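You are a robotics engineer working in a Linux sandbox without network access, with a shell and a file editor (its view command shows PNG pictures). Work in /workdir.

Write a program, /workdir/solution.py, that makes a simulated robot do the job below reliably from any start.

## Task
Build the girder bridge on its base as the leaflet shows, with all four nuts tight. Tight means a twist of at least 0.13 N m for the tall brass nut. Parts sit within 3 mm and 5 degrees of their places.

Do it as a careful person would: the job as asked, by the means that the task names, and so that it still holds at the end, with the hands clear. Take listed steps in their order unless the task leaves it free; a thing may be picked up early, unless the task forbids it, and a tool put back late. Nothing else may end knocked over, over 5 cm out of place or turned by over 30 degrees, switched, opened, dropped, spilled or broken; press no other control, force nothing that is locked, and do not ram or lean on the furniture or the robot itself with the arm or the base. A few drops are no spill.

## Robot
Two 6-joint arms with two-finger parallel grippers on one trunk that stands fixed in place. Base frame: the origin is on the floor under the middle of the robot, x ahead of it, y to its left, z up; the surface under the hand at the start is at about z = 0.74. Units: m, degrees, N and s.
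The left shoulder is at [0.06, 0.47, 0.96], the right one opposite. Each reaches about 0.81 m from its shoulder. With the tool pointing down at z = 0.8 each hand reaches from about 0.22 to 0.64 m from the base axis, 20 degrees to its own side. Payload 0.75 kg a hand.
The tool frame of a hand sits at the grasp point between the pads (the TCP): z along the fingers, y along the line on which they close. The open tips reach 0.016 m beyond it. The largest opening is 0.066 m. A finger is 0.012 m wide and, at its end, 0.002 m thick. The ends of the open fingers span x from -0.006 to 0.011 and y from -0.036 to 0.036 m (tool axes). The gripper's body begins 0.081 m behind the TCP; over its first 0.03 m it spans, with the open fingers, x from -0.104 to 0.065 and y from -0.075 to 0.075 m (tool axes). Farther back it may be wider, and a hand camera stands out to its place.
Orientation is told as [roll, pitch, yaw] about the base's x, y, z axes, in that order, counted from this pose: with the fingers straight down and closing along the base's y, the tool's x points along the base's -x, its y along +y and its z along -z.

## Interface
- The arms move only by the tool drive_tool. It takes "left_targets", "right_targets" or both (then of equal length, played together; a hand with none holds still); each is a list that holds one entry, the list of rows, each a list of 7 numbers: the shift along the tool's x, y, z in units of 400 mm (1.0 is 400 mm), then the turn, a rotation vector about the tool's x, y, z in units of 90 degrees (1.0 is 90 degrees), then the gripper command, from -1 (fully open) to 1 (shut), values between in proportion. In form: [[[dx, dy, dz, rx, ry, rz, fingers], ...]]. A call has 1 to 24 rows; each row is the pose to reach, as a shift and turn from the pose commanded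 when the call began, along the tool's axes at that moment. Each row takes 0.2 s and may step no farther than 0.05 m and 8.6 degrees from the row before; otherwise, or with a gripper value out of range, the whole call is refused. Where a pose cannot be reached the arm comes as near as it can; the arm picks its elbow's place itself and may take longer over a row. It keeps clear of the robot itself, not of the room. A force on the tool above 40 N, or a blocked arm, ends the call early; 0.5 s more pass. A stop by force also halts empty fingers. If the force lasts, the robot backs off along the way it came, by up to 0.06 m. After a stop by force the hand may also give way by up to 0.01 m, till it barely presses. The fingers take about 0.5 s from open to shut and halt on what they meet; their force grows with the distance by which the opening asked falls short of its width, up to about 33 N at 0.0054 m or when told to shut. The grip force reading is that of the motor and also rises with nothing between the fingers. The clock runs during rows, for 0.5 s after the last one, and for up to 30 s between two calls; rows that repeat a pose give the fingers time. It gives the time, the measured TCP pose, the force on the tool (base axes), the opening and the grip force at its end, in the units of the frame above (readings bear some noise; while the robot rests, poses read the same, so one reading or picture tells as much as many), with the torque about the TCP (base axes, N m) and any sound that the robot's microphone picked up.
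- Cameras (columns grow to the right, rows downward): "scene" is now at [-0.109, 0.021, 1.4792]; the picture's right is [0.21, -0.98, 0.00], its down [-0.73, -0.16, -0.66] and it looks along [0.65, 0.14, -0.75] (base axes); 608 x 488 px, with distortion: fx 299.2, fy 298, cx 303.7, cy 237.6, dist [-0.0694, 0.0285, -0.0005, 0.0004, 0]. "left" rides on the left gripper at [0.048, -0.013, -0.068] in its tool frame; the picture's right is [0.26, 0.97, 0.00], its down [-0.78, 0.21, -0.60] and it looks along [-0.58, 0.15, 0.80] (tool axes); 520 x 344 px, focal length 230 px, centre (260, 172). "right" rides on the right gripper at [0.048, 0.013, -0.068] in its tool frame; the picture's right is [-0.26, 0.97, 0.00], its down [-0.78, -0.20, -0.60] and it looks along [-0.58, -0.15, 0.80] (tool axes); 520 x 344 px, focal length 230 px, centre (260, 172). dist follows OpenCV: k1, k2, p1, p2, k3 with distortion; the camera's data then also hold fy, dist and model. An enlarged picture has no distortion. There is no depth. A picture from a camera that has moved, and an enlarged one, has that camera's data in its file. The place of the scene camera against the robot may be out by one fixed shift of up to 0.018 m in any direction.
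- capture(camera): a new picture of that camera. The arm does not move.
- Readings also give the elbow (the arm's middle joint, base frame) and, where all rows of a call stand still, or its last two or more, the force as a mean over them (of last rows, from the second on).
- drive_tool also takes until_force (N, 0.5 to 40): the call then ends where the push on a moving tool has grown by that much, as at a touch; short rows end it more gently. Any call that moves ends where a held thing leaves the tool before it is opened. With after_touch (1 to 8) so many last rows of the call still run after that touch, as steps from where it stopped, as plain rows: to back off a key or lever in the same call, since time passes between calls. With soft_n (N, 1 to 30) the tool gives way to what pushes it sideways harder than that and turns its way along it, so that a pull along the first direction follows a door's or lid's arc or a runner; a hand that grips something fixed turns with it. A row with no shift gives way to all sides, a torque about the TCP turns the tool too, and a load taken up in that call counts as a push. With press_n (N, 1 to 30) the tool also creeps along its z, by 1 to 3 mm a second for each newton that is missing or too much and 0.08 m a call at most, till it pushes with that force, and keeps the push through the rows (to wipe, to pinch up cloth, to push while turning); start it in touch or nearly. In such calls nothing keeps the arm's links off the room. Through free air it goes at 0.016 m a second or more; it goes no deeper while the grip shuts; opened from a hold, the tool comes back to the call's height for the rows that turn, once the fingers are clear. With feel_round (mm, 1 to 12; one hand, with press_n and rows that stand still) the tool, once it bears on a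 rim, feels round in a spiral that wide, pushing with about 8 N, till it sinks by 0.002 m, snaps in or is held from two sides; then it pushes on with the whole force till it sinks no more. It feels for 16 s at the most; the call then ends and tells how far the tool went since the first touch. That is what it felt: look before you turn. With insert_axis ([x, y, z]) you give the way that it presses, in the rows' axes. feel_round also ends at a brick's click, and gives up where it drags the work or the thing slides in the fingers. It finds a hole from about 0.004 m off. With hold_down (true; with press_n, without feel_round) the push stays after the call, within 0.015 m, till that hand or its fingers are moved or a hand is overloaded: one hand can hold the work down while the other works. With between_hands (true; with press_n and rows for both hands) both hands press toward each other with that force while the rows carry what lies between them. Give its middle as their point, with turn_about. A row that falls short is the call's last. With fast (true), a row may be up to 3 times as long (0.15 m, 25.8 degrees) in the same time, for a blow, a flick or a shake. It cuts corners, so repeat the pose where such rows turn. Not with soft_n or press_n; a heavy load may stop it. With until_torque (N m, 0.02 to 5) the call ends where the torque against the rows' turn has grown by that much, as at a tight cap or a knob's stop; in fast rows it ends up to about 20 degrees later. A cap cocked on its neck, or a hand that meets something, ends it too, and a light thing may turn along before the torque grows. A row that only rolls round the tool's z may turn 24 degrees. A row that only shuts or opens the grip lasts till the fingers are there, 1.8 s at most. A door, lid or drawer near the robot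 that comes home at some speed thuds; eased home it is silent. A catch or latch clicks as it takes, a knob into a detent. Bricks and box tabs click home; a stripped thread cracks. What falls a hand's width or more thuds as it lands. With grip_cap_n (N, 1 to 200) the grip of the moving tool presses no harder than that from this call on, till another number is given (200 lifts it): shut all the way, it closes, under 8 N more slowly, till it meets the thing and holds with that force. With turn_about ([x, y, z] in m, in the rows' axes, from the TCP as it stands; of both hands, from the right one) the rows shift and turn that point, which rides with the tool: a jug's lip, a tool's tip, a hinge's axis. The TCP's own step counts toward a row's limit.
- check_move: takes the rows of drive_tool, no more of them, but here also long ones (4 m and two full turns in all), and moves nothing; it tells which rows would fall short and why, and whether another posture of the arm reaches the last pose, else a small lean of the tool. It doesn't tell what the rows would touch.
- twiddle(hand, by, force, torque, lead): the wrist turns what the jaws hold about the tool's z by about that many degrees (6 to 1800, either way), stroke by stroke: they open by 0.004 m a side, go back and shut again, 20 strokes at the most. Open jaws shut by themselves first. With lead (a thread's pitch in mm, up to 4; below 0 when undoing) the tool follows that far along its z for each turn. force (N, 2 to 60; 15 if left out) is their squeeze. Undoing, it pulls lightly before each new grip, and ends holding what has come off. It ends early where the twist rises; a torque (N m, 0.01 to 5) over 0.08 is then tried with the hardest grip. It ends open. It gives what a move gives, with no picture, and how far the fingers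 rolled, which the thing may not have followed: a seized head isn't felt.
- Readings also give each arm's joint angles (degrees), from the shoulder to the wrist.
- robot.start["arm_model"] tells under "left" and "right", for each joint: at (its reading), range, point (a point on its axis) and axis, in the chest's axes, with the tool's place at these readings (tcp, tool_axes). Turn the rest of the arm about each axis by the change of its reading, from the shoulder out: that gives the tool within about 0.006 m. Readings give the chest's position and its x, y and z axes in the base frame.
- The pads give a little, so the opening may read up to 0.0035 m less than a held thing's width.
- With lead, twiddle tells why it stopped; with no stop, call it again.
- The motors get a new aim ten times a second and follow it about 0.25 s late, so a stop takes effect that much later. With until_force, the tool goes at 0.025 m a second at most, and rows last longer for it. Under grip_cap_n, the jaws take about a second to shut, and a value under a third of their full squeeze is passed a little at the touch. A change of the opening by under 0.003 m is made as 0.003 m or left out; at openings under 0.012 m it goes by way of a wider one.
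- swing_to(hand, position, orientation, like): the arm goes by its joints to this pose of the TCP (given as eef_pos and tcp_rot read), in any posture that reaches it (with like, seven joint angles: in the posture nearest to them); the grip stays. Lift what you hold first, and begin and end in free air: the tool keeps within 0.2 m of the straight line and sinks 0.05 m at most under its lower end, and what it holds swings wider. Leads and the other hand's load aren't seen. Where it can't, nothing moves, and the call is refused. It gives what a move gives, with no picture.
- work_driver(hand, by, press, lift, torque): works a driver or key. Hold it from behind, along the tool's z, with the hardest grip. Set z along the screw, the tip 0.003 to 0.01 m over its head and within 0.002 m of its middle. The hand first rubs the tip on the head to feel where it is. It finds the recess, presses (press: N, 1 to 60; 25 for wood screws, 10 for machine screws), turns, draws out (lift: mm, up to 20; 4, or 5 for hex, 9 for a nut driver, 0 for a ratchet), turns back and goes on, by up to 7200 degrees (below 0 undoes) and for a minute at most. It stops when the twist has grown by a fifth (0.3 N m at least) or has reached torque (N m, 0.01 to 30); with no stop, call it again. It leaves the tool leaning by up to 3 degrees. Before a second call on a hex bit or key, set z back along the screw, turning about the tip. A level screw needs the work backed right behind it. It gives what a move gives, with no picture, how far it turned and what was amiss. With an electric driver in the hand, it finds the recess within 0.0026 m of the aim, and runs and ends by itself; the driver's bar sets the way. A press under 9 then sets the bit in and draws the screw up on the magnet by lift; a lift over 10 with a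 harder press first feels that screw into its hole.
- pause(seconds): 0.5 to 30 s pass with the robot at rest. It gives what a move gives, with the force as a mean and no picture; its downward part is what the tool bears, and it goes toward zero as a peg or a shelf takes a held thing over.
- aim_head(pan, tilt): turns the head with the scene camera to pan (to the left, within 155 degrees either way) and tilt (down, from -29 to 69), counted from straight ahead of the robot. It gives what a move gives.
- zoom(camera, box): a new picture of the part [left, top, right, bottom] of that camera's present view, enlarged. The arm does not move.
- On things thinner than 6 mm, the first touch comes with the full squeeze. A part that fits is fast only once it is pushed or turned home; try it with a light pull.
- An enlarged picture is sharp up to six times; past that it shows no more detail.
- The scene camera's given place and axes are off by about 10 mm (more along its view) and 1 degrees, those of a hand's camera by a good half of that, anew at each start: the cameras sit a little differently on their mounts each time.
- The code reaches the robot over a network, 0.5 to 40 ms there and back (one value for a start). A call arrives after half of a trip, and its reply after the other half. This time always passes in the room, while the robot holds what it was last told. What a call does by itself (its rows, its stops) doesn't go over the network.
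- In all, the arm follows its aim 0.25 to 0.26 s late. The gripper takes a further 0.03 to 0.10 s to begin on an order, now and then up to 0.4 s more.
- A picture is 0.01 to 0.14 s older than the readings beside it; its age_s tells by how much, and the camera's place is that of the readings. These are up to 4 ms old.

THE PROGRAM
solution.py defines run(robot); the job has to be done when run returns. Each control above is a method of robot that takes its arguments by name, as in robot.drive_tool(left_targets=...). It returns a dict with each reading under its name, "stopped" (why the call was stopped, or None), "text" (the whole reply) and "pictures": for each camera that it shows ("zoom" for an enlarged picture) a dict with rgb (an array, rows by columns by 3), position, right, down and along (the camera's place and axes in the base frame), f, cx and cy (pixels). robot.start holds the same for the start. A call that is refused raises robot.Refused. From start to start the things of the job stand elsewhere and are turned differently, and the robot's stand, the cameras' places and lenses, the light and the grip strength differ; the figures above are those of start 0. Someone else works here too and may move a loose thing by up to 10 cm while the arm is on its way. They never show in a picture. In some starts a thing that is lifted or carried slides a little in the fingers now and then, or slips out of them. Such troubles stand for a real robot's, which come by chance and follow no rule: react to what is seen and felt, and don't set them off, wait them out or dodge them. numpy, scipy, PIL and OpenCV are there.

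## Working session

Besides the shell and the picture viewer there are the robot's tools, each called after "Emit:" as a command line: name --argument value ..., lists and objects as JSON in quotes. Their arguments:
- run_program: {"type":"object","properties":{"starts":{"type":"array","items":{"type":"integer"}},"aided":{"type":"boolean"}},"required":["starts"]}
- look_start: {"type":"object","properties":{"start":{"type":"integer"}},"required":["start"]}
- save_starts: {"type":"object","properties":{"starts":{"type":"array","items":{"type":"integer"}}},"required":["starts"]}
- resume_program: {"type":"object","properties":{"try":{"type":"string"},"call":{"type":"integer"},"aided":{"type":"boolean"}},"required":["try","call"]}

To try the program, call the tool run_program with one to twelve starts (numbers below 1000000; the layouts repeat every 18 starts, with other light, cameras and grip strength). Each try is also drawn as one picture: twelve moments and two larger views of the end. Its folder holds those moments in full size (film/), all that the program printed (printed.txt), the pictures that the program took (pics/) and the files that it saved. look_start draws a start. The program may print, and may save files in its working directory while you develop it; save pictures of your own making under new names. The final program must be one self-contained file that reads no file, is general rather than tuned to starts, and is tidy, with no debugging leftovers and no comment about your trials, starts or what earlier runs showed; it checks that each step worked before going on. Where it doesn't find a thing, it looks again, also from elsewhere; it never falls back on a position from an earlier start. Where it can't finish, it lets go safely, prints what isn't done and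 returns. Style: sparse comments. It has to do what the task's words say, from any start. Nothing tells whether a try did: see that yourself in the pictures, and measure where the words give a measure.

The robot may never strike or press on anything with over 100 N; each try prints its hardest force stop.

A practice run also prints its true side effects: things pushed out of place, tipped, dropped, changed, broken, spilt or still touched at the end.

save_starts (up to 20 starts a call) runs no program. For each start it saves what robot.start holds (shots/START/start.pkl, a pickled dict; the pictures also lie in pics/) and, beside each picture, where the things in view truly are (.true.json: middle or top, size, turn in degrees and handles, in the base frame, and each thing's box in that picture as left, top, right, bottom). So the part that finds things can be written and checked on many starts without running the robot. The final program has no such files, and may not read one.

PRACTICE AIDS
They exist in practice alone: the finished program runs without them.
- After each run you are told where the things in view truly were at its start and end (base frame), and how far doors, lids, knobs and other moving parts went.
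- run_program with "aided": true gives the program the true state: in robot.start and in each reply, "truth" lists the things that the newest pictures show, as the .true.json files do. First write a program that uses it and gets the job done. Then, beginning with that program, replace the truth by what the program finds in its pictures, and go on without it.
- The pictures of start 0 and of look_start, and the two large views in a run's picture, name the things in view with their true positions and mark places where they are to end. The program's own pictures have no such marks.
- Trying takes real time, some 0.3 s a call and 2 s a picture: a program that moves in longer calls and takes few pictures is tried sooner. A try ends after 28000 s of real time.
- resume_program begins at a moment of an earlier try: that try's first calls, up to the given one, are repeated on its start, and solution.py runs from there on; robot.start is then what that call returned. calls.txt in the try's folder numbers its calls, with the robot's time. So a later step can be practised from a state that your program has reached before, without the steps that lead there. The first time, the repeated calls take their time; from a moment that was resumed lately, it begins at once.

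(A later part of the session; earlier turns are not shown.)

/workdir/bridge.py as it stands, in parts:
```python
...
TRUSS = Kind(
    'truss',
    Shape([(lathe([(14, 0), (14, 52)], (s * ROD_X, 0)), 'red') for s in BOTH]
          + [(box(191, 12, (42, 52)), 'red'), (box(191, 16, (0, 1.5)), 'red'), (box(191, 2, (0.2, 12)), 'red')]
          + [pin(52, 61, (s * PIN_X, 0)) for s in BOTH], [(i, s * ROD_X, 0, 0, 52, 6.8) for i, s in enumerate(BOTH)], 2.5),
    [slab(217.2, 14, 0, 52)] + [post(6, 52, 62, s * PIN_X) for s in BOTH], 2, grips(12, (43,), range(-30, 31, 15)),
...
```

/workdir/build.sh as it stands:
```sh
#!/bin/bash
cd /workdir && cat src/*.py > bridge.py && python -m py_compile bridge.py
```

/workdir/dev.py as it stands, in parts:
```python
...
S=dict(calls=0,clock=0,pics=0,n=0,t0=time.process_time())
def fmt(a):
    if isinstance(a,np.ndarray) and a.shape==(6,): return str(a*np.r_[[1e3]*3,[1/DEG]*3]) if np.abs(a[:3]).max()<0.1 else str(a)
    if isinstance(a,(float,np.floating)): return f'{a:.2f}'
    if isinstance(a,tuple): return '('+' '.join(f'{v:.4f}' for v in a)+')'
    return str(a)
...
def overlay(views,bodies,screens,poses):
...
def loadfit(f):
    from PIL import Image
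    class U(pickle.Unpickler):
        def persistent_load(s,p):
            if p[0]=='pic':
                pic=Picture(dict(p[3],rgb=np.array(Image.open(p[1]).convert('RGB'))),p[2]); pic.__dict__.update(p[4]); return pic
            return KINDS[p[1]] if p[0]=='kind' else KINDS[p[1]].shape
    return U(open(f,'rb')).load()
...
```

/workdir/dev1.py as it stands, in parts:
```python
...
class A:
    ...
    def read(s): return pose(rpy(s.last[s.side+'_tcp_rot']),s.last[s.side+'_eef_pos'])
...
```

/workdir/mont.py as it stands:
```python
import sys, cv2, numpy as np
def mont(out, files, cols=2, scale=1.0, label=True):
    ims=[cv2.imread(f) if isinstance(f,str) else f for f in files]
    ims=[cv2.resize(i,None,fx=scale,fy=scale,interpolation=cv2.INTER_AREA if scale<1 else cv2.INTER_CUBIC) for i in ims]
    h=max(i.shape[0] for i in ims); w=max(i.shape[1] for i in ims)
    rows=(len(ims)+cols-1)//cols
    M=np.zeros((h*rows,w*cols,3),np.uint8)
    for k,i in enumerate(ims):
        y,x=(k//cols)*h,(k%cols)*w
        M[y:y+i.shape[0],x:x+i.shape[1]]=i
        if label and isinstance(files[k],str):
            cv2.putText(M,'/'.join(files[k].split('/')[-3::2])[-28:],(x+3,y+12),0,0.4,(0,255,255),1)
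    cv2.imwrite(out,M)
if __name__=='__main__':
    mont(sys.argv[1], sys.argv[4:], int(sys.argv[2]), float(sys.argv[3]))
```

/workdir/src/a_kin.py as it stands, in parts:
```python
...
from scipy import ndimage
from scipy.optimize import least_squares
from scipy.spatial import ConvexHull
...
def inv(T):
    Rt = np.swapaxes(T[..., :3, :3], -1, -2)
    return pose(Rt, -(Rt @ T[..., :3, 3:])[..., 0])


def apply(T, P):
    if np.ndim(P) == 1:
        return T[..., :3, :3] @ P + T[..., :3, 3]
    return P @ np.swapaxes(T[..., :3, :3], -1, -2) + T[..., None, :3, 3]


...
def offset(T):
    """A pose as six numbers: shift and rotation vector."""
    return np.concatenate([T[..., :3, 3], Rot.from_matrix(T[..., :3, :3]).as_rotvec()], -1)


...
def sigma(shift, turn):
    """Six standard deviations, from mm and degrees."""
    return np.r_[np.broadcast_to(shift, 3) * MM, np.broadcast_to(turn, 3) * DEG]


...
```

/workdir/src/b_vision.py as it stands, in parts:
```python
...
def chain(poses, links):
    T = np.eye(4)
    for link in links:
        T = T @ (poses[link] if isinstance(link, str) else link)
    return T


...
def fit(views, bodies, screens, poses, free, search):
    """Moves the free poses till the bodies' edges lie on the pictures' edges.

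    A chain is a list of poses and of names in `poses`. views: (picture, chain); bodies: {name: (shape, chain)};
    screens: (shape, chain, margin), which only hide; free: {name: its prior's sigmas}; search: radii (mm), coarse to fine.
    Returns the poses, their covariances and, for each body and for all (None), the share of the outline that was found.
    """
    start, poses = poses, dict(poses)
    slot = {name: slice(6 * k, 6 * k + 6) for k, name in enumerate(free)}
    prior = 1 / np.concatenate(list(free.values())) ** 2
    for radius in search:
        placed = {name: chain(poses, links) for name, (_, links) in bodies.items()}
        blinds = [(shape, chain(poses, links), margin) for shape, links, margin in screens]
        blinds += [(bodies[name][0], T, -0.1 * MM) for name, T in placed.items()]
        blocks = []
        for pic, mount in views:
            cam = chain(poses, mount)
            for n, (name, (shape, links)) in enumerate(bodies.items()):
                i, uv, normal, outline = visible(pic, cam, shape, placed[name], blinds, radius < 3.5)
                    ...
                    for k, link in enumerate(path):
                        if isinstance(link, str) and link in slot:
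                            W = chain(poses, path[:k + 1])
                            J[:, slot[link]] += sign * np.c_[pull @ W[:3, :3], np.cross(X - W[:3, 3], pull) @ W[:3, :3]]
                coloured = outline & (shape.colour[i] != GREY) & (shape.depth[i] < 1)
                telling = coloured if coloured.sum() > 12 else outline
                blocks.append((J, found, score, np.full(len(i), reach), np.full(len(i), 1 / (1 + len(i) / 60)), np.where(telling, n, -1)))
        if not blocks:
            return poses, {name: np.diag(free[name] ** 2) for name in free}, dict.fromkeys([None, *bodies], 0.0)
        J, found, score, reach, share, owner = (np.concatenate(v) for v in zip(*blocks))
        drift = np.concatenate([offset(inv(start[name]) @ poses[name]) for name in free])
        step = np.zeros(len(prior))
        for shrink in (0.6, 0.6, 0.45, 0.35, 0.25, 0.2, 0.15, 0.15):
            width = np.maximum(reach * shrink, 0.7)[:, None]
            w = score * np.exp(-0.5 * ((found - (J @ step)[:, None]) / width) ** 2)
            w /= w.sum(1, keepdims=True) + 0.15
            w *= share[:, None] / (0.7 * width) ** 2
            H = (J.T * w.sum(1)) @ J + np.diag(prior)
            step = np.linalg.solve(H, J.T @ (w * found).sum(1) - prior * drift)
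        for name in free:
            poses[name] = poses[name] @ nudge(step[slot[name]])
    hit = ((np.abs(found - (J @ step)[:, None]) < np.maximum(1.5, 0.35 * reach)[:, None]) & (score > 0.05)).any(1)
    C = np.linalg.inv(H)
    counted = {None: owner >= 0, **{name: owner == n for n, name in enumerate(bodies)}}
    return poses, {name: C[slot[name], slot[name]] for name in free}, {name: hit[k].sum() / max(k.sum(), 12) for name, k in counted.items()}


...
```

```bash
cd /workdir; grep -v "over False\|locate" runs/021_start0/log.txt | cut -c1-135 | head -90
```

```text
[396 0s o0] station MOVE deck r lean -30 pad [0.  0.  5.5] c 1.6=0.2+0.2 drop 0 [535. -27.]->[425.   -7.  793.1]  []
[399 567s o1]  align 3.10 [ 4.7 -0.3  2.  -0.3  0.4 -0.2] 46.90
[401 570s o2]  align 0.49 [ 0.2  0.5  0.2 -0.   0.1 -0.2] 47.06
[403 573s o2]  down [-0.4 -0.5  0.   0.3  0.1 -0.2] [0.4 0.4 0.2]
[404 574s o2]  width 50.40 50.80 32.80
[405 575s o2]  drag [ 7.9 -3.9 -0.5] 0.35 [ 0.9 -0.1 -0.2] [18.9, 11.7, -3.6] 50.40
[406 576s o2]  drag [12.8 -8.7 -0.3] 0.51 [ 1.5 -0.1  0.6] [19.6, 10.8, -3.8] 50.40
[407 578s o2]  drag [ 16.7 -12.3  -0. ] 0.71 [ 1.7 -0.1  0.9] [19.3, 9.4, -3.8] 50.40
[408 579s o2]  drag [ 17.7 -13.1  -0.1] 0.53 [1.7 0.1 1. ] [18.4, 8.3, -3.6] 50.40
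[409 580s o2]  drag [ 19.1 -14.2  -0. ] 0.52 [1.7 0.1 1.2] [17.6, 7.8, -4.1] 50.40
[410 582s o2]  drag [ 16.9 -12.    0. ] 0.50 [1.6 0.1 0.8] [17.8, 8.3, -4.5] 50.40
[411 583s o2]  drag [ 19.  -13.1   0.1] 0.51 [1.8 0.  0.9] [16.2, 8.2, -3.8] 50.40
[412 584s o2]  drag [ 16.4 -11.1   0.3] 0.58 [1.5 0.  0.7] [15.4, 6.7, -4.0] 50.40
[413 586s o2]  drag [ 18.9 -12.9   0.5] 0.68 [ 1.7 -0.1  0.8] [16.4, 7.9, -4.4] 50.40
[414 587s o2]  drag [ 19.7 -13.    0.6] 0.69 [ 1.8 -0.2  0.8] [15.5, 6.6, -3.9] 50.40
[419 590s o5]  base 25 0.51 [12.6 18.7  0.   0.   0.  -0.1] hand [ 0.5 -0.3  1.  -0.  -0.1 -0.1]
[419 590s o6]  check 0.96 [-0.7  0.3 -0.1 -0.   0.2  0.1]
[419 590s o6] CHECKPOINT  cpu 2.75
[419 590s o6] station MOVE deck r lean -8 pad [0.  0.  3.3] c 0.2=0.0+0.0 drop 0 [443.5 -19.8]->[423.5  -9.8 793.1]  []
[422 597s o7]  align 1.88 [ 1.8 -1.1  1.5  0.   0.1  0.2] 51.87
[424 600s o8]  align 0.89 [ 0.4 -0.7 -0.8 -0.   0.1 -0. ] 51.39
[426 603s o8]  down [-0.3 -1.1  0.1  0.1  0.1 -0.1] [ 1.1  0.4 -0. ]
[427 604s o8]  width 50.40 50.80 33.10
[428 605s o8]  drag [ 9.4 -4.3  0.9] 0.32 [0.6 0.1 0.1] [14.0, 11.0, -0.7] 50.40
[429 607s o8]  drag [16.8 -9.7  1.2] 0.27 [ 1.1 -0.3  0.4] [17.5, 12.2, -1.4] 50.40
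[434 609s o11]  base 25 0.56 [ 9.8 17.   0.   0.   0.  -0.3] hand [ 1.3 -2.3  2.2  0.  -0.2  0.1]
[434 609s o12]  check 0.78 [ 0.1 -0.   0.5  0.3 -0.1 -0. ]
[434 609s o12] CHECKPOINT  cpu 4.99
[434 609s o12] station MOVE deck r lean -8 pad [0.  0.  3.3] c 0.2=0.0+0.0 drop 0 [440.4 -19.8]->[420.4  -9.8 793.1]  []
[437 616s o13]  align 1.32 [ 1.2 -1.   2.4 -0.3  0.5  0.2] 52.15
[439 620s o14]  align 0.24 [ 0.2  0.2 -0.1  0.2 -0.1  0. ] 53.68
[441 622s o14]  down [-0.6 -1.1 -0.1  0.4 -0.2 -0.1] [1.  0.5 0.2]
[442 623s o14]  width 50.10 50.80 32.50
[443 624s o14]  drag [ 8.5 -5.4  1.4] 0.23 [ 0.7 -0.5 -0.1] [14.9, 10.7, -0.3] 50.10
[444 626s o14]  drag [ 17.2 -10.4   2.1] 0.63 [ 1.3 -0.5  0.2] [13.7, 6.1, -1.3] 50.10
[449 629s o17]  base 25 0.63 [ 9.6 16.   0.   0.  -0.   0.2] hand [ 0.8 -0.3  1.3  0.1 -0.3 -0. ]
[449 629s o18]  check 0.98 [ 0.7 -0.4  0.   0.1  0.2  0.1]
[449 629s o18] CHECKPOINT  cpu 7.24
[449 629s o18] station MOVE deck r lean 0 pad [0.  0.  2.5] c 0.1=0.1+0.0 drop 0 [436.2 -19.6]->[426.2  -9.6 793.1]  []
[452 636s o19]  align 1.71 [-0.3 -1.7  1.6 -0.  -0.   0.2] 41.44
[454 639s o20]  align 1.14 [ 0.8 -0.8  0.1  0.1 -0.1  0.3] 42.70
[456 641s o20]  down [ 1.1 -0.9  0.1  0.1 -0.   0.1] [ 0.9 -1.1 -0.1]
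[457 642s o20]  width 50.40 50.80 32.90
[458 644s o20]  drag [ 4.3 -5.4 -0.5] -0.22 [-0.3  0.3  0.1] [-11.2, -16.2, 1.6] 50.40
[459 645s o20]  drag [  8.8 -10.4  -0. ] -0.16 [-0.2  0.7  0.1] [-11.0, -18.8, 2.5] 50.40
[464 648s o23]  base 25 0.65 [ 9.7 10.1  0.  -0.  -0.   0.1] hand [ 0.4 -0.4  1.6  0.1 -0.3 -0. ]
[464 648s o24]  check 0.99 [-0.5 -0.8  0.1  0.3  0.2  0.1]
[464 648s o24] CHECKPOINT  cpu 9.45
[464 648s o24] station MOVE deck r lean 0 pad [0.  0.  2.5] c 0.2=0.1+0.0 drop 0 [436.1 -19.4]->[426.1  -9.4 793.1]  []
[467 655s o25]  align 3.43 [ 1.4 -3.2  1.1  0.2 -0.1  0.2] 41.51
[469 658s o26]  align 1.13 [ 0.4  1.1  2.9 -0.5  0.6  0.2] 40.55
[471 660s o26]  down [ 0.3  1.   0.7 -0.3  0.3 -0. ] [-0.9 -0.2 -0.7]
[472 661s o26]  width 50.40 50.80 33.50
[473 662s o26]  drag [ 4.  -4.9 -2. ] 0.08 [-0.2  0.3 -0. ] [-4.5, -7.0, 0.8] 50.40
[474 664s o26]  drag [ 8.3 -9.2 -1.5] 0.22 [-0.1  0.5 -0. ] [-10.6, -18.4, 0.6] 50.40
[479 666s o28]  base 10 0.66 [ 9.8  9.6  0.  -0.  -0.   0. ] hand [ 0.4 -0.1  1.4  0.1 -0.3 -0. ]
[479 666s o29]  check 0.99 [ 0.4 -0.6  0.2  0.3  0.2  0.1]
[479 666s o29] CHECKPOINT  cpu 11.37
[479 666s o29] station MOVE deck r lean 0 pad [0.  0.  2.5] c 0.1=0.1+0.0 drop 0 [435.6 -19.4]->[425.6  -9.4 793.1]  []
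[482 673s o30]  align 2.41 [-0.2 -2.4  0.4 -0.1  0.2  0.2] 40.47
[484 676s o31]  align 2.00 [ 1.9  0.7  3.2 -0.2  0.2  0.2] 43.01
[486 679s o32]  align 0.85 [-0.7 -0.4 -0.2  0.2 -0.3  0. ] 42.45
[488 682s o32]  down [-0.   0.   1.7  0.2 -0.2 -0.1] [-0.1 -0.  -1.7]
[489 683s o32]  width 50.40 50.80 33.30
[490 684s o32]  drag [ 4.2 -5.  -1.8] 0.38 [-0.1  0.2 -0.1] [-10.4, -15.4, -0.5] 50.40
[491 685s o32]  drag [ 9.2 -9.4 -1.5] 0.24 [0.1 0.5 0.1] [-11.1, -19.1, 0.9] 50.40
[496 688s o34]  base 10 0.65 [ 9.8 10.   0.  -0.  -0.   0. ] hand [ 0.3 -0.4  1.3  0.1 -0.3 -0. ]
[496 688s o35]  check 0.99 [ 0.3 -0.8  0.2  0.3  0.2  0.1]
[496 688s o35] CHECKPOINT  cpu 13.40
[496 688s o35] station MOVE deck r lean 0 pad [0.  0.  2.5] c 0.1=0.1+0.0 drop 0 [435.5 -19.3]->[425.5  -9.3 793.1]  []
[499 695s o36]  align 2.88 [ 0.7 -2.8  2.   0.  -0.   0.3] 41.55
[501 698s o37]  align 2.76 [ 1.7  2.2  4.7 -0.7  0.8  0. ] 41.97
[503 700s o38]  align 1.53 [-1.1 -1.  -1.7  0.2 -0.3 -0.1] 42.00
[505 703s o38]  down [-0.5 -0.6  1.9  0.1 -0.1 -0.2] [ 0.6  0.5 -1.9]
[506 704s o38]  width 50.40 50.80 33.00
[507 706s o38]  drag [ 4.7 -3.7  1.5] 0.29 [ 0.   0.1 -0. ] [-11.2, -16.0, 0.1] 50.40
[508 707s o38]  drag [ 8.9 -8.4  1.8] 0.24 [0.1 0.3 0.1] [-11.5, -18.6, 2.0] 50.40
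[513 709s o41]  base 25 0.64 [ 9.8 10.1  0.  -0.  -0.  -0. ] hand [ 0.1 -0.4  1.2  0.1 -0.3 -0. ]
[513 709s o42]  check 0.99 [-0.2 -0.8  0.2  0.3  0.2  0.1]
[513 709s o42] CHECKPOINT  cpu 15.73
[513 709s o42] station MOVE deck r lean 0 pad [0.  0.  2.5] c 0.1=0.1+0.0 drop 0 [435.4 -19.2]->[425.4  -9.2 793.1]  []
[516 717s o43]  align 2.99 [ 1.  -2.8  2.1  0.  -0.1  0.2] 41.54
[518 720s o44]  align 0.21 [-0.1  0.2  0.8 -0.1  0.2 -0. ] 41.58
[519 721s o44]  down [ 0.2  0.4 -0.6 -0.1  0.3 -0.2] [-0.4 -0.2  0.6]
[520 722s o44]  width 50.40 50.80 33.10
[521 724s o44]  drag [ 4.3 -5.3 -0.6] -0.00 [-0.1  0.3 -0.1] [-10.4, -15.6, 1.1] 50.40
[522 725s o44]  drag [ 8.8 -9.8 -0.2] 0.04 [-0.   0.5 -0. ] [-10.2, -16.5, 3.1] 50.40
[527 728s o47]  base 25 0.65 [ 9.9  9.7  0.  -0.  -0.   0. ] hand [ 0.2 -0.1  1.6  0.1 -0.3 -0. ]
[527 728s o48]  check 0.98 [-0.5 -0.8  0.2  0.3  0.2  0.1]
[527 728s o48] CHECKPOINT  cpu 17.99
```

```bash
cd /workdir; grep -n "MOVE truss" -A200 runs/021_start0/log.txt | sed 's/^[0-9]*[-:]//' | grep -v "locate\|^  \|Traceback" | cut -c1-125 | head -64
```

```text
[574 786s o65] MOVE truss r lean 0 pad [ 0.  0. 43.] c 0.0=0.0+0.0 drop 0 [285.7  42.8]->[395.3 -18.9 793.1] SEAT
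[577 793s o66]  align 1.66 [ 0.2 -1.7  1.9 -0.1  0.2  0.2] 56.87
[579 796s o67]  align 0.12 [-0.  -0.1 -1.2 -0.   0.   0. ] 57.24
[581 799s o67]  down [ 0.1 -0.1  0.5  0.1  0.  -0.2] [ 0.1 -0.1 -0.5]
[582 800s o67]  width 11.70 12.00 32.60
[584 802s o68]  inspect 0 1.00 [ 0.6  0.  -1.   0.1  0.3  0.3] 11.70
[587 806s o69]  inspect 0 1.00 [-0.   0.   0.  -0.1 -0.  -0. ] 11.70
[589 806s o70]  base 4 0.80 [-0.1 -0.3  0.   0.  -0.  -0. ] hand [ 0.7 -1.5  0.2 -0.4 -0.1 -0.1]
[590 809s o70]  over False 1.61 -3.60 0.39 [-1.3 -1.  -1.3 -1. ] [0.2, -0.5, -0.2, 0.0, -0.2, -0.2] 46.63
[591 812s o70]  over False 1.39 0.57 0.03 [ 0.3 -0.9  0.3 -1.4] [0.3, -0.8, -0.2, -0.0, -0.1, -0.0] 46.04
[592 815s o70]  over False 1.96 1.07 0.12 [ 0.3 -0.7  0.3 -1.9] [0.3, -1.0, 0.1, -0.0, -0.3, -0.1] 45.85
[593 818s o70]  over False 0.68 0.59 0.02 [-0.4  0.2 -0.4 -0.5] [0.3, -1.1, 0.3, -0.0, -0.4, -0.2] 46.75
[594 818s o71]  inspect 0 1.00 [ 0.   0.   0.   0.  -0.  -0.1] 11.70
[596 818s o72]  base 4 0.80 [ 0.  0.  0.  0. -0. -0.] hand [ 0.8 -1.5  0.1 -0.4 -0.1 -0. ]
[596 818s o72]  over True 0.71 0.84 0.10 [-0.3 -0.1 -0.3 -0.6] [0.3, -1.1, 0.3, -0.0, -0.4, -0.2] 46.61
[597 821s o72]  sink 0.93 1.09 [2.7, 1.4, 2.9]
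[598 821s o73]  inspect 0 1.00 [ 0.1 -0.  -0.1  0.1  0.3 -0.1] 11.70
[600 821s o74]  base 4 0.80 [-0. -0.  0.  0. -0. -0.] hand [ 0.9 -1.8  0.1 -0.5 -0.1 -0.1]
[600 821s o74]  in 1.74 -9.54 0.28 [2.7, 1.4, 2.9]
[607 829s o74]  seat 1.25 6.63 [2.9, 2.2, 8.3]
[612 832s o75]  base 4 0.68 [-0.   0.1  0.   0.   0.   0. ] hand [ 0.3 -1.4  0.3 -0.4  0.2 -0.1]
[612 832s o76]  check 0.93 [ 0.   0.9 -0.5 -0.6  0.1  0.1]
[612 832s o76] CHECKPOINT  cpu 26.57
[612 832s o76] MOVE truss r lean -22 pad [-15.    0.   45.3] c 4.6=3.1+0.1 drop 0 [354.1 -66.8]->[471.3 -19.7 793.1] SEAT
[615 839s o77]  align 1.01 [ 0.3 -1.  -0.1 -0.1  0.2 -0. ] 104.57
[617 842s o77]  down [-1.7 -1.6  1.2 -0.1 -0.1 -0.3] [ 1.9  1.8 -0.5]
[618 844s o77]  width 11.70 12.00 32.20
[620 845s o78]  inspect 0 1.00 [ 0.2  0.  -0.2 -0.1 -0.3 -0. ] 11.70
[623 850s o79]  inspect 0 0.92 [-0.3 -0.1  0.4 -0.3 -0.1  0. ] 11.70
[625 850s o80]  base 4 0.80 [-0.   0.3  0.  -0.  -0.  -0. ] hand [ 0.9 -1.1 -2.4  0.1  0.1 -0.2]
[626 853s o80]  over False 2.29 -3.30 0.60 [-1.8 -1.4 -1.8 -1.1] [0.2, -0.5, -0.2, 0.0, -0.2, -0.2] 57.48
[627 856s o80]  over False 0.44 1.83 0.12 [ 0.4  0.2  0.4 -0.1] [0.2, -0.9, 0.1, 0.4, -0.3, -0.1] 57.66
[628 856s o81]  inspect 0 0.86 [ 0.  -0.  -0.1  0.1  0.   0. ] 11.70
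[630 856s o82]  base 4 0.81 [-0. -0.  0. -0. -0. -0.] hand [ 0.9 -1.3 -2.2  0.   0.1 -0.1]
[630 856s o82]  over True 0.36 1.53 0.12 [ 0.3  0.2  0.3 -0.1] [0.2, -0.9, 0.1, 0.4, -0.3, -0.1] 57.70
[631 859s o82]  sink 12.84 12.31 [5.4, 2.9, 12.1]
[633 862s o83]  inspect 0 0.81 [ 0.1  0.1 -0.3 -0.1  1.3  0.1] 11.70
[635 862s o84]  base 4 0.81 [-0.1  0.   0.  -0.  -0.   0. ] hand [ 0.9 -1.2 -2.3 -0.   0.2 -0.2]
[635 862s o84]  in 3.75 2.29 0.15 [5.1, 1.7, 11.3]
[637 866s o84]  over False 2.08 1.47 0.23 [0.9 1.1 0.9 1.9] [0.2, -0.9, 0.1, 0.4, -0.3, -0.1] 59.11
[638 869s o84]  over False 3.15 -0.47 0.07 [-0.9 -1.1 -1.  -3. ] [0.2, -0.9, 0.3, 0.3, -0.7, -0.1] 59.29
[639 872s o84]  over False 0.83 0.71 0.05 [-0.4 -0.4 -0.4 -0.7] [0.3, -1.0, 0.4, 0.3, -0.6, -0.3] 59.43
[640 872s o85]  inspect 0 0.94 [-6.8 -1.8  8.7 -1.8 -4.  -0.4] 11.70
[642 872s o86]  base 4 0.81 [ 0.1 -0.   0.  -0.  -0.  -0. ] hand [ 0.7 -1.5 -2.4 -0.   0.1 -0.1]
[642 872s o86]  over True 13.22 3.53 4.38 [12.9 -2.7 12.4  0.7] [0.3, -1.0, 0.4, 0.3, -0.6, -0.3] 59.57
[643 876s o86]  over False 1.04 1.45 0.29 [ 0.7 -0.7  0.7 -0.7] [0.3, -1.0, 0.3, 0.3, -0.6, -0.3] 59.60
[644 876s o87]  inspect 0 1.00 [-1.6 -0.5  2.3 -0.5  1.3  0.7] 11.70
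[646 876s o88]  base 4 0.82 [ 0. -0.  0. -0.  0. -0.] hand [ 0.4 -1.2 -1.8  0.   0.3 -0.2]
[646 876s o88]  over True 2.80 1.15 1.38 [ 2.4  0.2  2.4 -1.5] [0.3, -1.0, 0.3, 0.3, -0.6, -0.3] 59.41
[647 879s o88]  over False 1.69 0.29 0.11 [0.4 1.6 0.4 0.9] [0.3, -1.0, 0.4, 0.3, -0.6, -0.3] 62.84
[648 882s o88]  over False 0.82 -0.13 0.08 [ 0.8  0.2  0.8 -0.1] [0.3, -0.9, 0.3, 0.3, -0.6, -0.4] 62.54
[649 882s o89]  inspect 0 1.00 [ 0.1 -0.4  1.1 -0.1  1.4  0.5] 11.70
[651 882s o90]  base 4 0.81 [-0. -0.  0. -0.  0.  0.] hand [ 0.4 -1.2 -1.8 -0.   0.4 -0.2]
[651 882s o90]  over True 1.31 0.72 1.50 [-0.1  0.8 -0.2 -1.3] [0.3, -0.9, 0.3, 0.3, -0.6, -0.4] 62.41
[652 885s o90]  over False 0.85 0.74 0.24 [-0.3 -0.5 -0.3 -0.8] [0.3, -0.9, 0.3, 0.3, -0.5, -0.4] 64.01
[653 885s o91]  inspect 0 0.99 [-0.4 -0.1  0.7 -0.1  0.4  0.1] 11.70
[655 885s o92]  base 4 0.81 [-0. -0.  0. -0.  0.  0.] hand [ 0.4 -1.6 -2.3 -0.   0.3 -0.1]
[655 885s o92]  over True 1.11 0.58 0.52 [ 0.2 -0.6  0.2 -1.1] [0.3, -0.9, 0.3, 0.3, -0.5, -0.4] 64.06
[657 889s o92]  sink 0.47 4.35 [1.7, 2.0, 4.9]
[658 889s o93]  inspect 0 1.00 [-2.2 -0.4  1.1 -0.4  3.6 -0.1] 11.70
[660 889s o94]  base 4 0.80 [ 0.  0.  0. -0.  0. -0.] hand [ 0.5 -1.8 -1.7 -0.2  0.4 -0.1]
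[660 889s o94]  in 2.99 -7.09 3.50 [1.7, 2.0, 4.9]
[664 895s o94]  seat 16.33 16.93 [0.9, -0.6, 16.1]
[665 898s o94]  seat 16.30 16.90 [-0.7, -0.6, 14.4]
```

```bash
cd /workdir; python -c "
from mont import mont
import cv2,numpy as np
r='runs/021_start0/o/%d.jpg'
a=cv2.imread(r%82); b=np.hstack([cv2.imread(r%n) for n in (71,83,85)])
b=np.pad(b,((0,0),(0,a.shape[1]-b.shape[1]),(0,0)))
cv2.imwrite('v/a.png',np.vstack([a,b]))"
```

```text
(no output)
```

View /workdir/v/a.png

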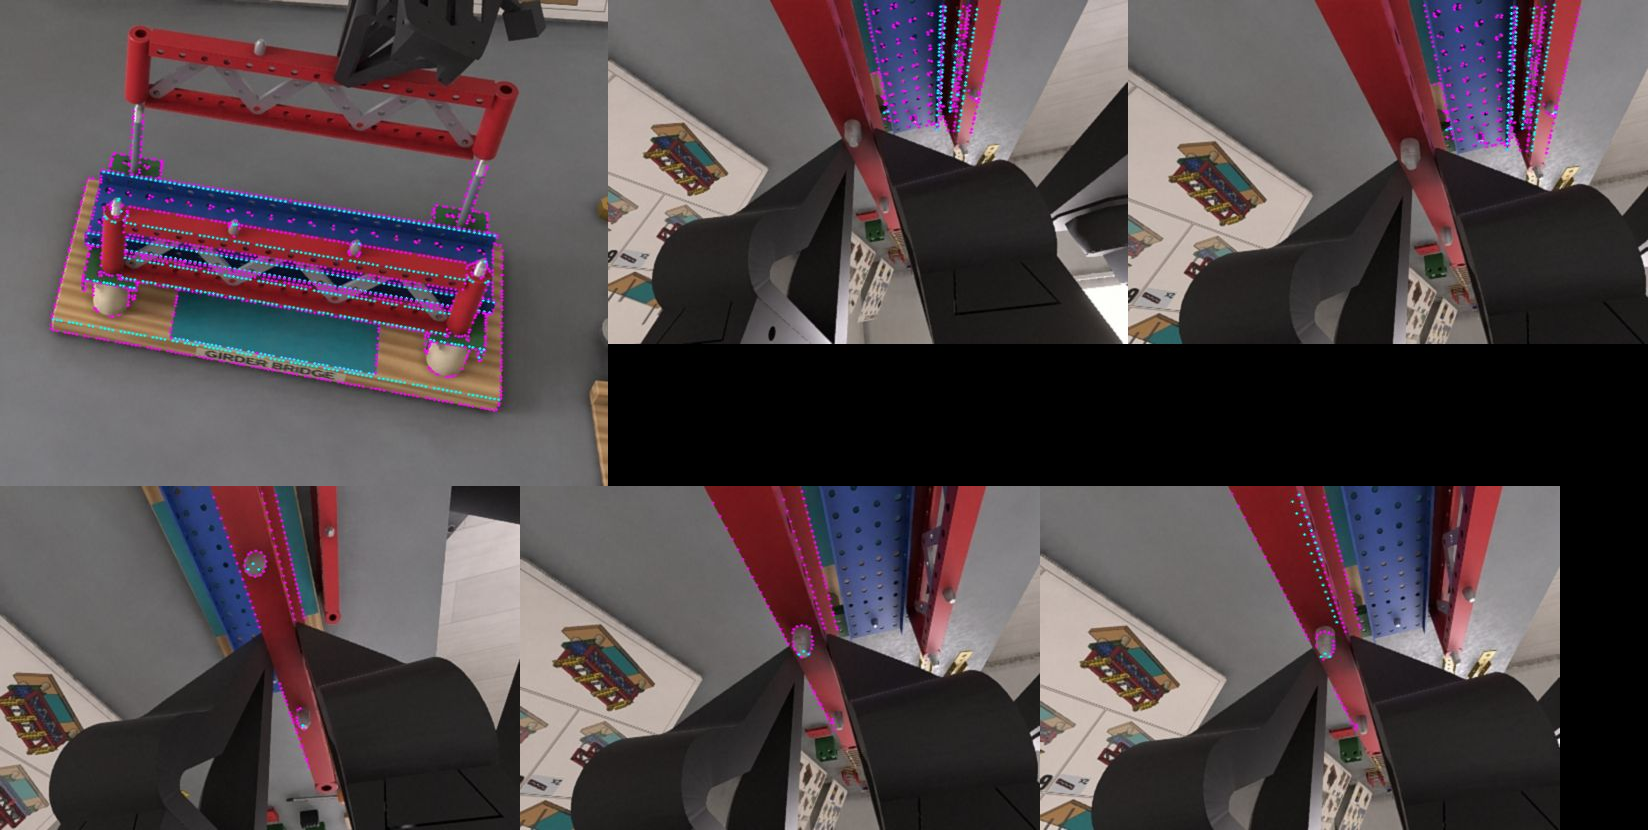

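```bash
cd /workdir; python - <<'E'
s=open('src/b_vision.py').read()
s=s.replace("    prior = 1 / np.concatenate(list(free.values())) ** 2\n","    free = {name: spread if spread.ndim == 2 else np.diag(spread ** 2) for name, spread in free.items()}\n    prior = np.linalg.inv(block_diag(*free.values()))\n")
s=s.replace("{name: np.diag(free[name] ** 2) for name in free}","free").replace("+ np.diag(prior)","+ prior").replace("- prior * drift","- prior @ drift").replace("its prior's sigmas}","its prior's sigmas or covariance}")
open('src/b_vision.py','w').write(s)
s=open('src/a_kin.py').read()
s=s.replace("from scipy.optimize","from scipy.linalg import block_diag\nfrom scipy.optimize")
open('src/a_kin.py','w').write(s)
E
./build.sh; cat > t22.py <<'E'
from dev import *
S['draw']=0
ims=[]
for nb in (72,82,84,86,92):
    views,bodies,screens,poses,free,search=loadfit(f'runs/021_start0/o/{nb}.pkl')
    v2,b2,s2,p2,f2,se2=loadfit(f'runs/021_start0/o/{nb-1}.pkl')
    free['hand']=sigma(1.5,0.3)
    P,C,seen=fit(views,bodies,screens,poses,free,search)
    (part,(shape,links)),=b2.items()
    b={0:(shape,[links[0],'hand']+links[1:])}
    sc=s2
    P2,C2,seen2=fit([views[0],views[2]],b,sc,dict(p2,hand=P['hand']),dict(f2,hand=C['hand']+np.diag(sigma(.2,.05)**2)),(3,2,1.5,1,.6))
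    at=chain(P2,b[0][1]); h=apply(inv(P['base'])@at,TRUSS.holes)
    print(nb,'hand',fmt(offset(P['hand'])),np.sqrt(np.diag(C['hand']))[:3]*1e3,fmt(offset(P2['hand'])),'slip',fmt(offset(P2['slip'])),round(seen2[0],2),'holes',((np.abs(h)-[.1016,.0381,.1166])*np.sign(h)).ravel()*1e3)
    ims.append(overlay(views[:1],b,sc,P2)[:260])
from mont import mont
mont('v/a.png',ims[:4],2,1.3)
E
python t22.py
```

```text
72 hand [ 1.5 -2.   0.  -0.6 -0.4 -0.1] [0.5 0.3 0.3] [ 0.7 -1.   0.6 -0.3 -0.1 -0.1] slip [-0.6 -0.1  1.  -0.2 -0.6 -0.2] 0.93 holes [-0.8 -0.   5.1 -0.8 -0.   7.4]
82 hand [ 0.5 -1.7 -2.4 -0.2  0.4 -0.1] [0.4 0.3 0.2] [ 0.4 -1.  -2.   0.1  0.3 -0.2] slip [ 0.5 -1.1  3.8 -1.1 -0.7  0.2] 0.89 holes [-2.   0.3  3.7 -2.  -0.5  5.8]
84 hand [ 0.7 -1.4 -2.4 -0.1  0.4 -0.2] [0.3 0.3 0.2] [ 0.5 -0.8 -2.1  0.1  0.4 -0.3] slip [ 0.8 -1.2  3.7 -1.3  0.7  0.4] 0.88 holes [-5.1  2.1 -2.3 -5.1  0.7 -0.9]
86 hand [ 0.7 -1.7 -2.6 -0.1  0.2 -0.1] [0.4 0.3 0.2] [ 0.5 -1.1 -2.4  0.1  0.2 -0.2] slip [ 0.5 -1.2  4.1 -0.8 -1.3  0.2] 0.88 holes [-2.4  1.   1.5 -2.3  0.8  6.4]
92 hand [-0.1 -1.9 -2.6 -0.1  0.6 -0.2] [0.3 0.3 0.3] [-0.5 -2.  -3.  -0.   0.7 -0.3] slip [-1.6  1.1 -1.   0.7 -1.3 -0.9] 0.63 holes [-2.1  2.1  9.4 -2.1 -0.1 12. ]
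```

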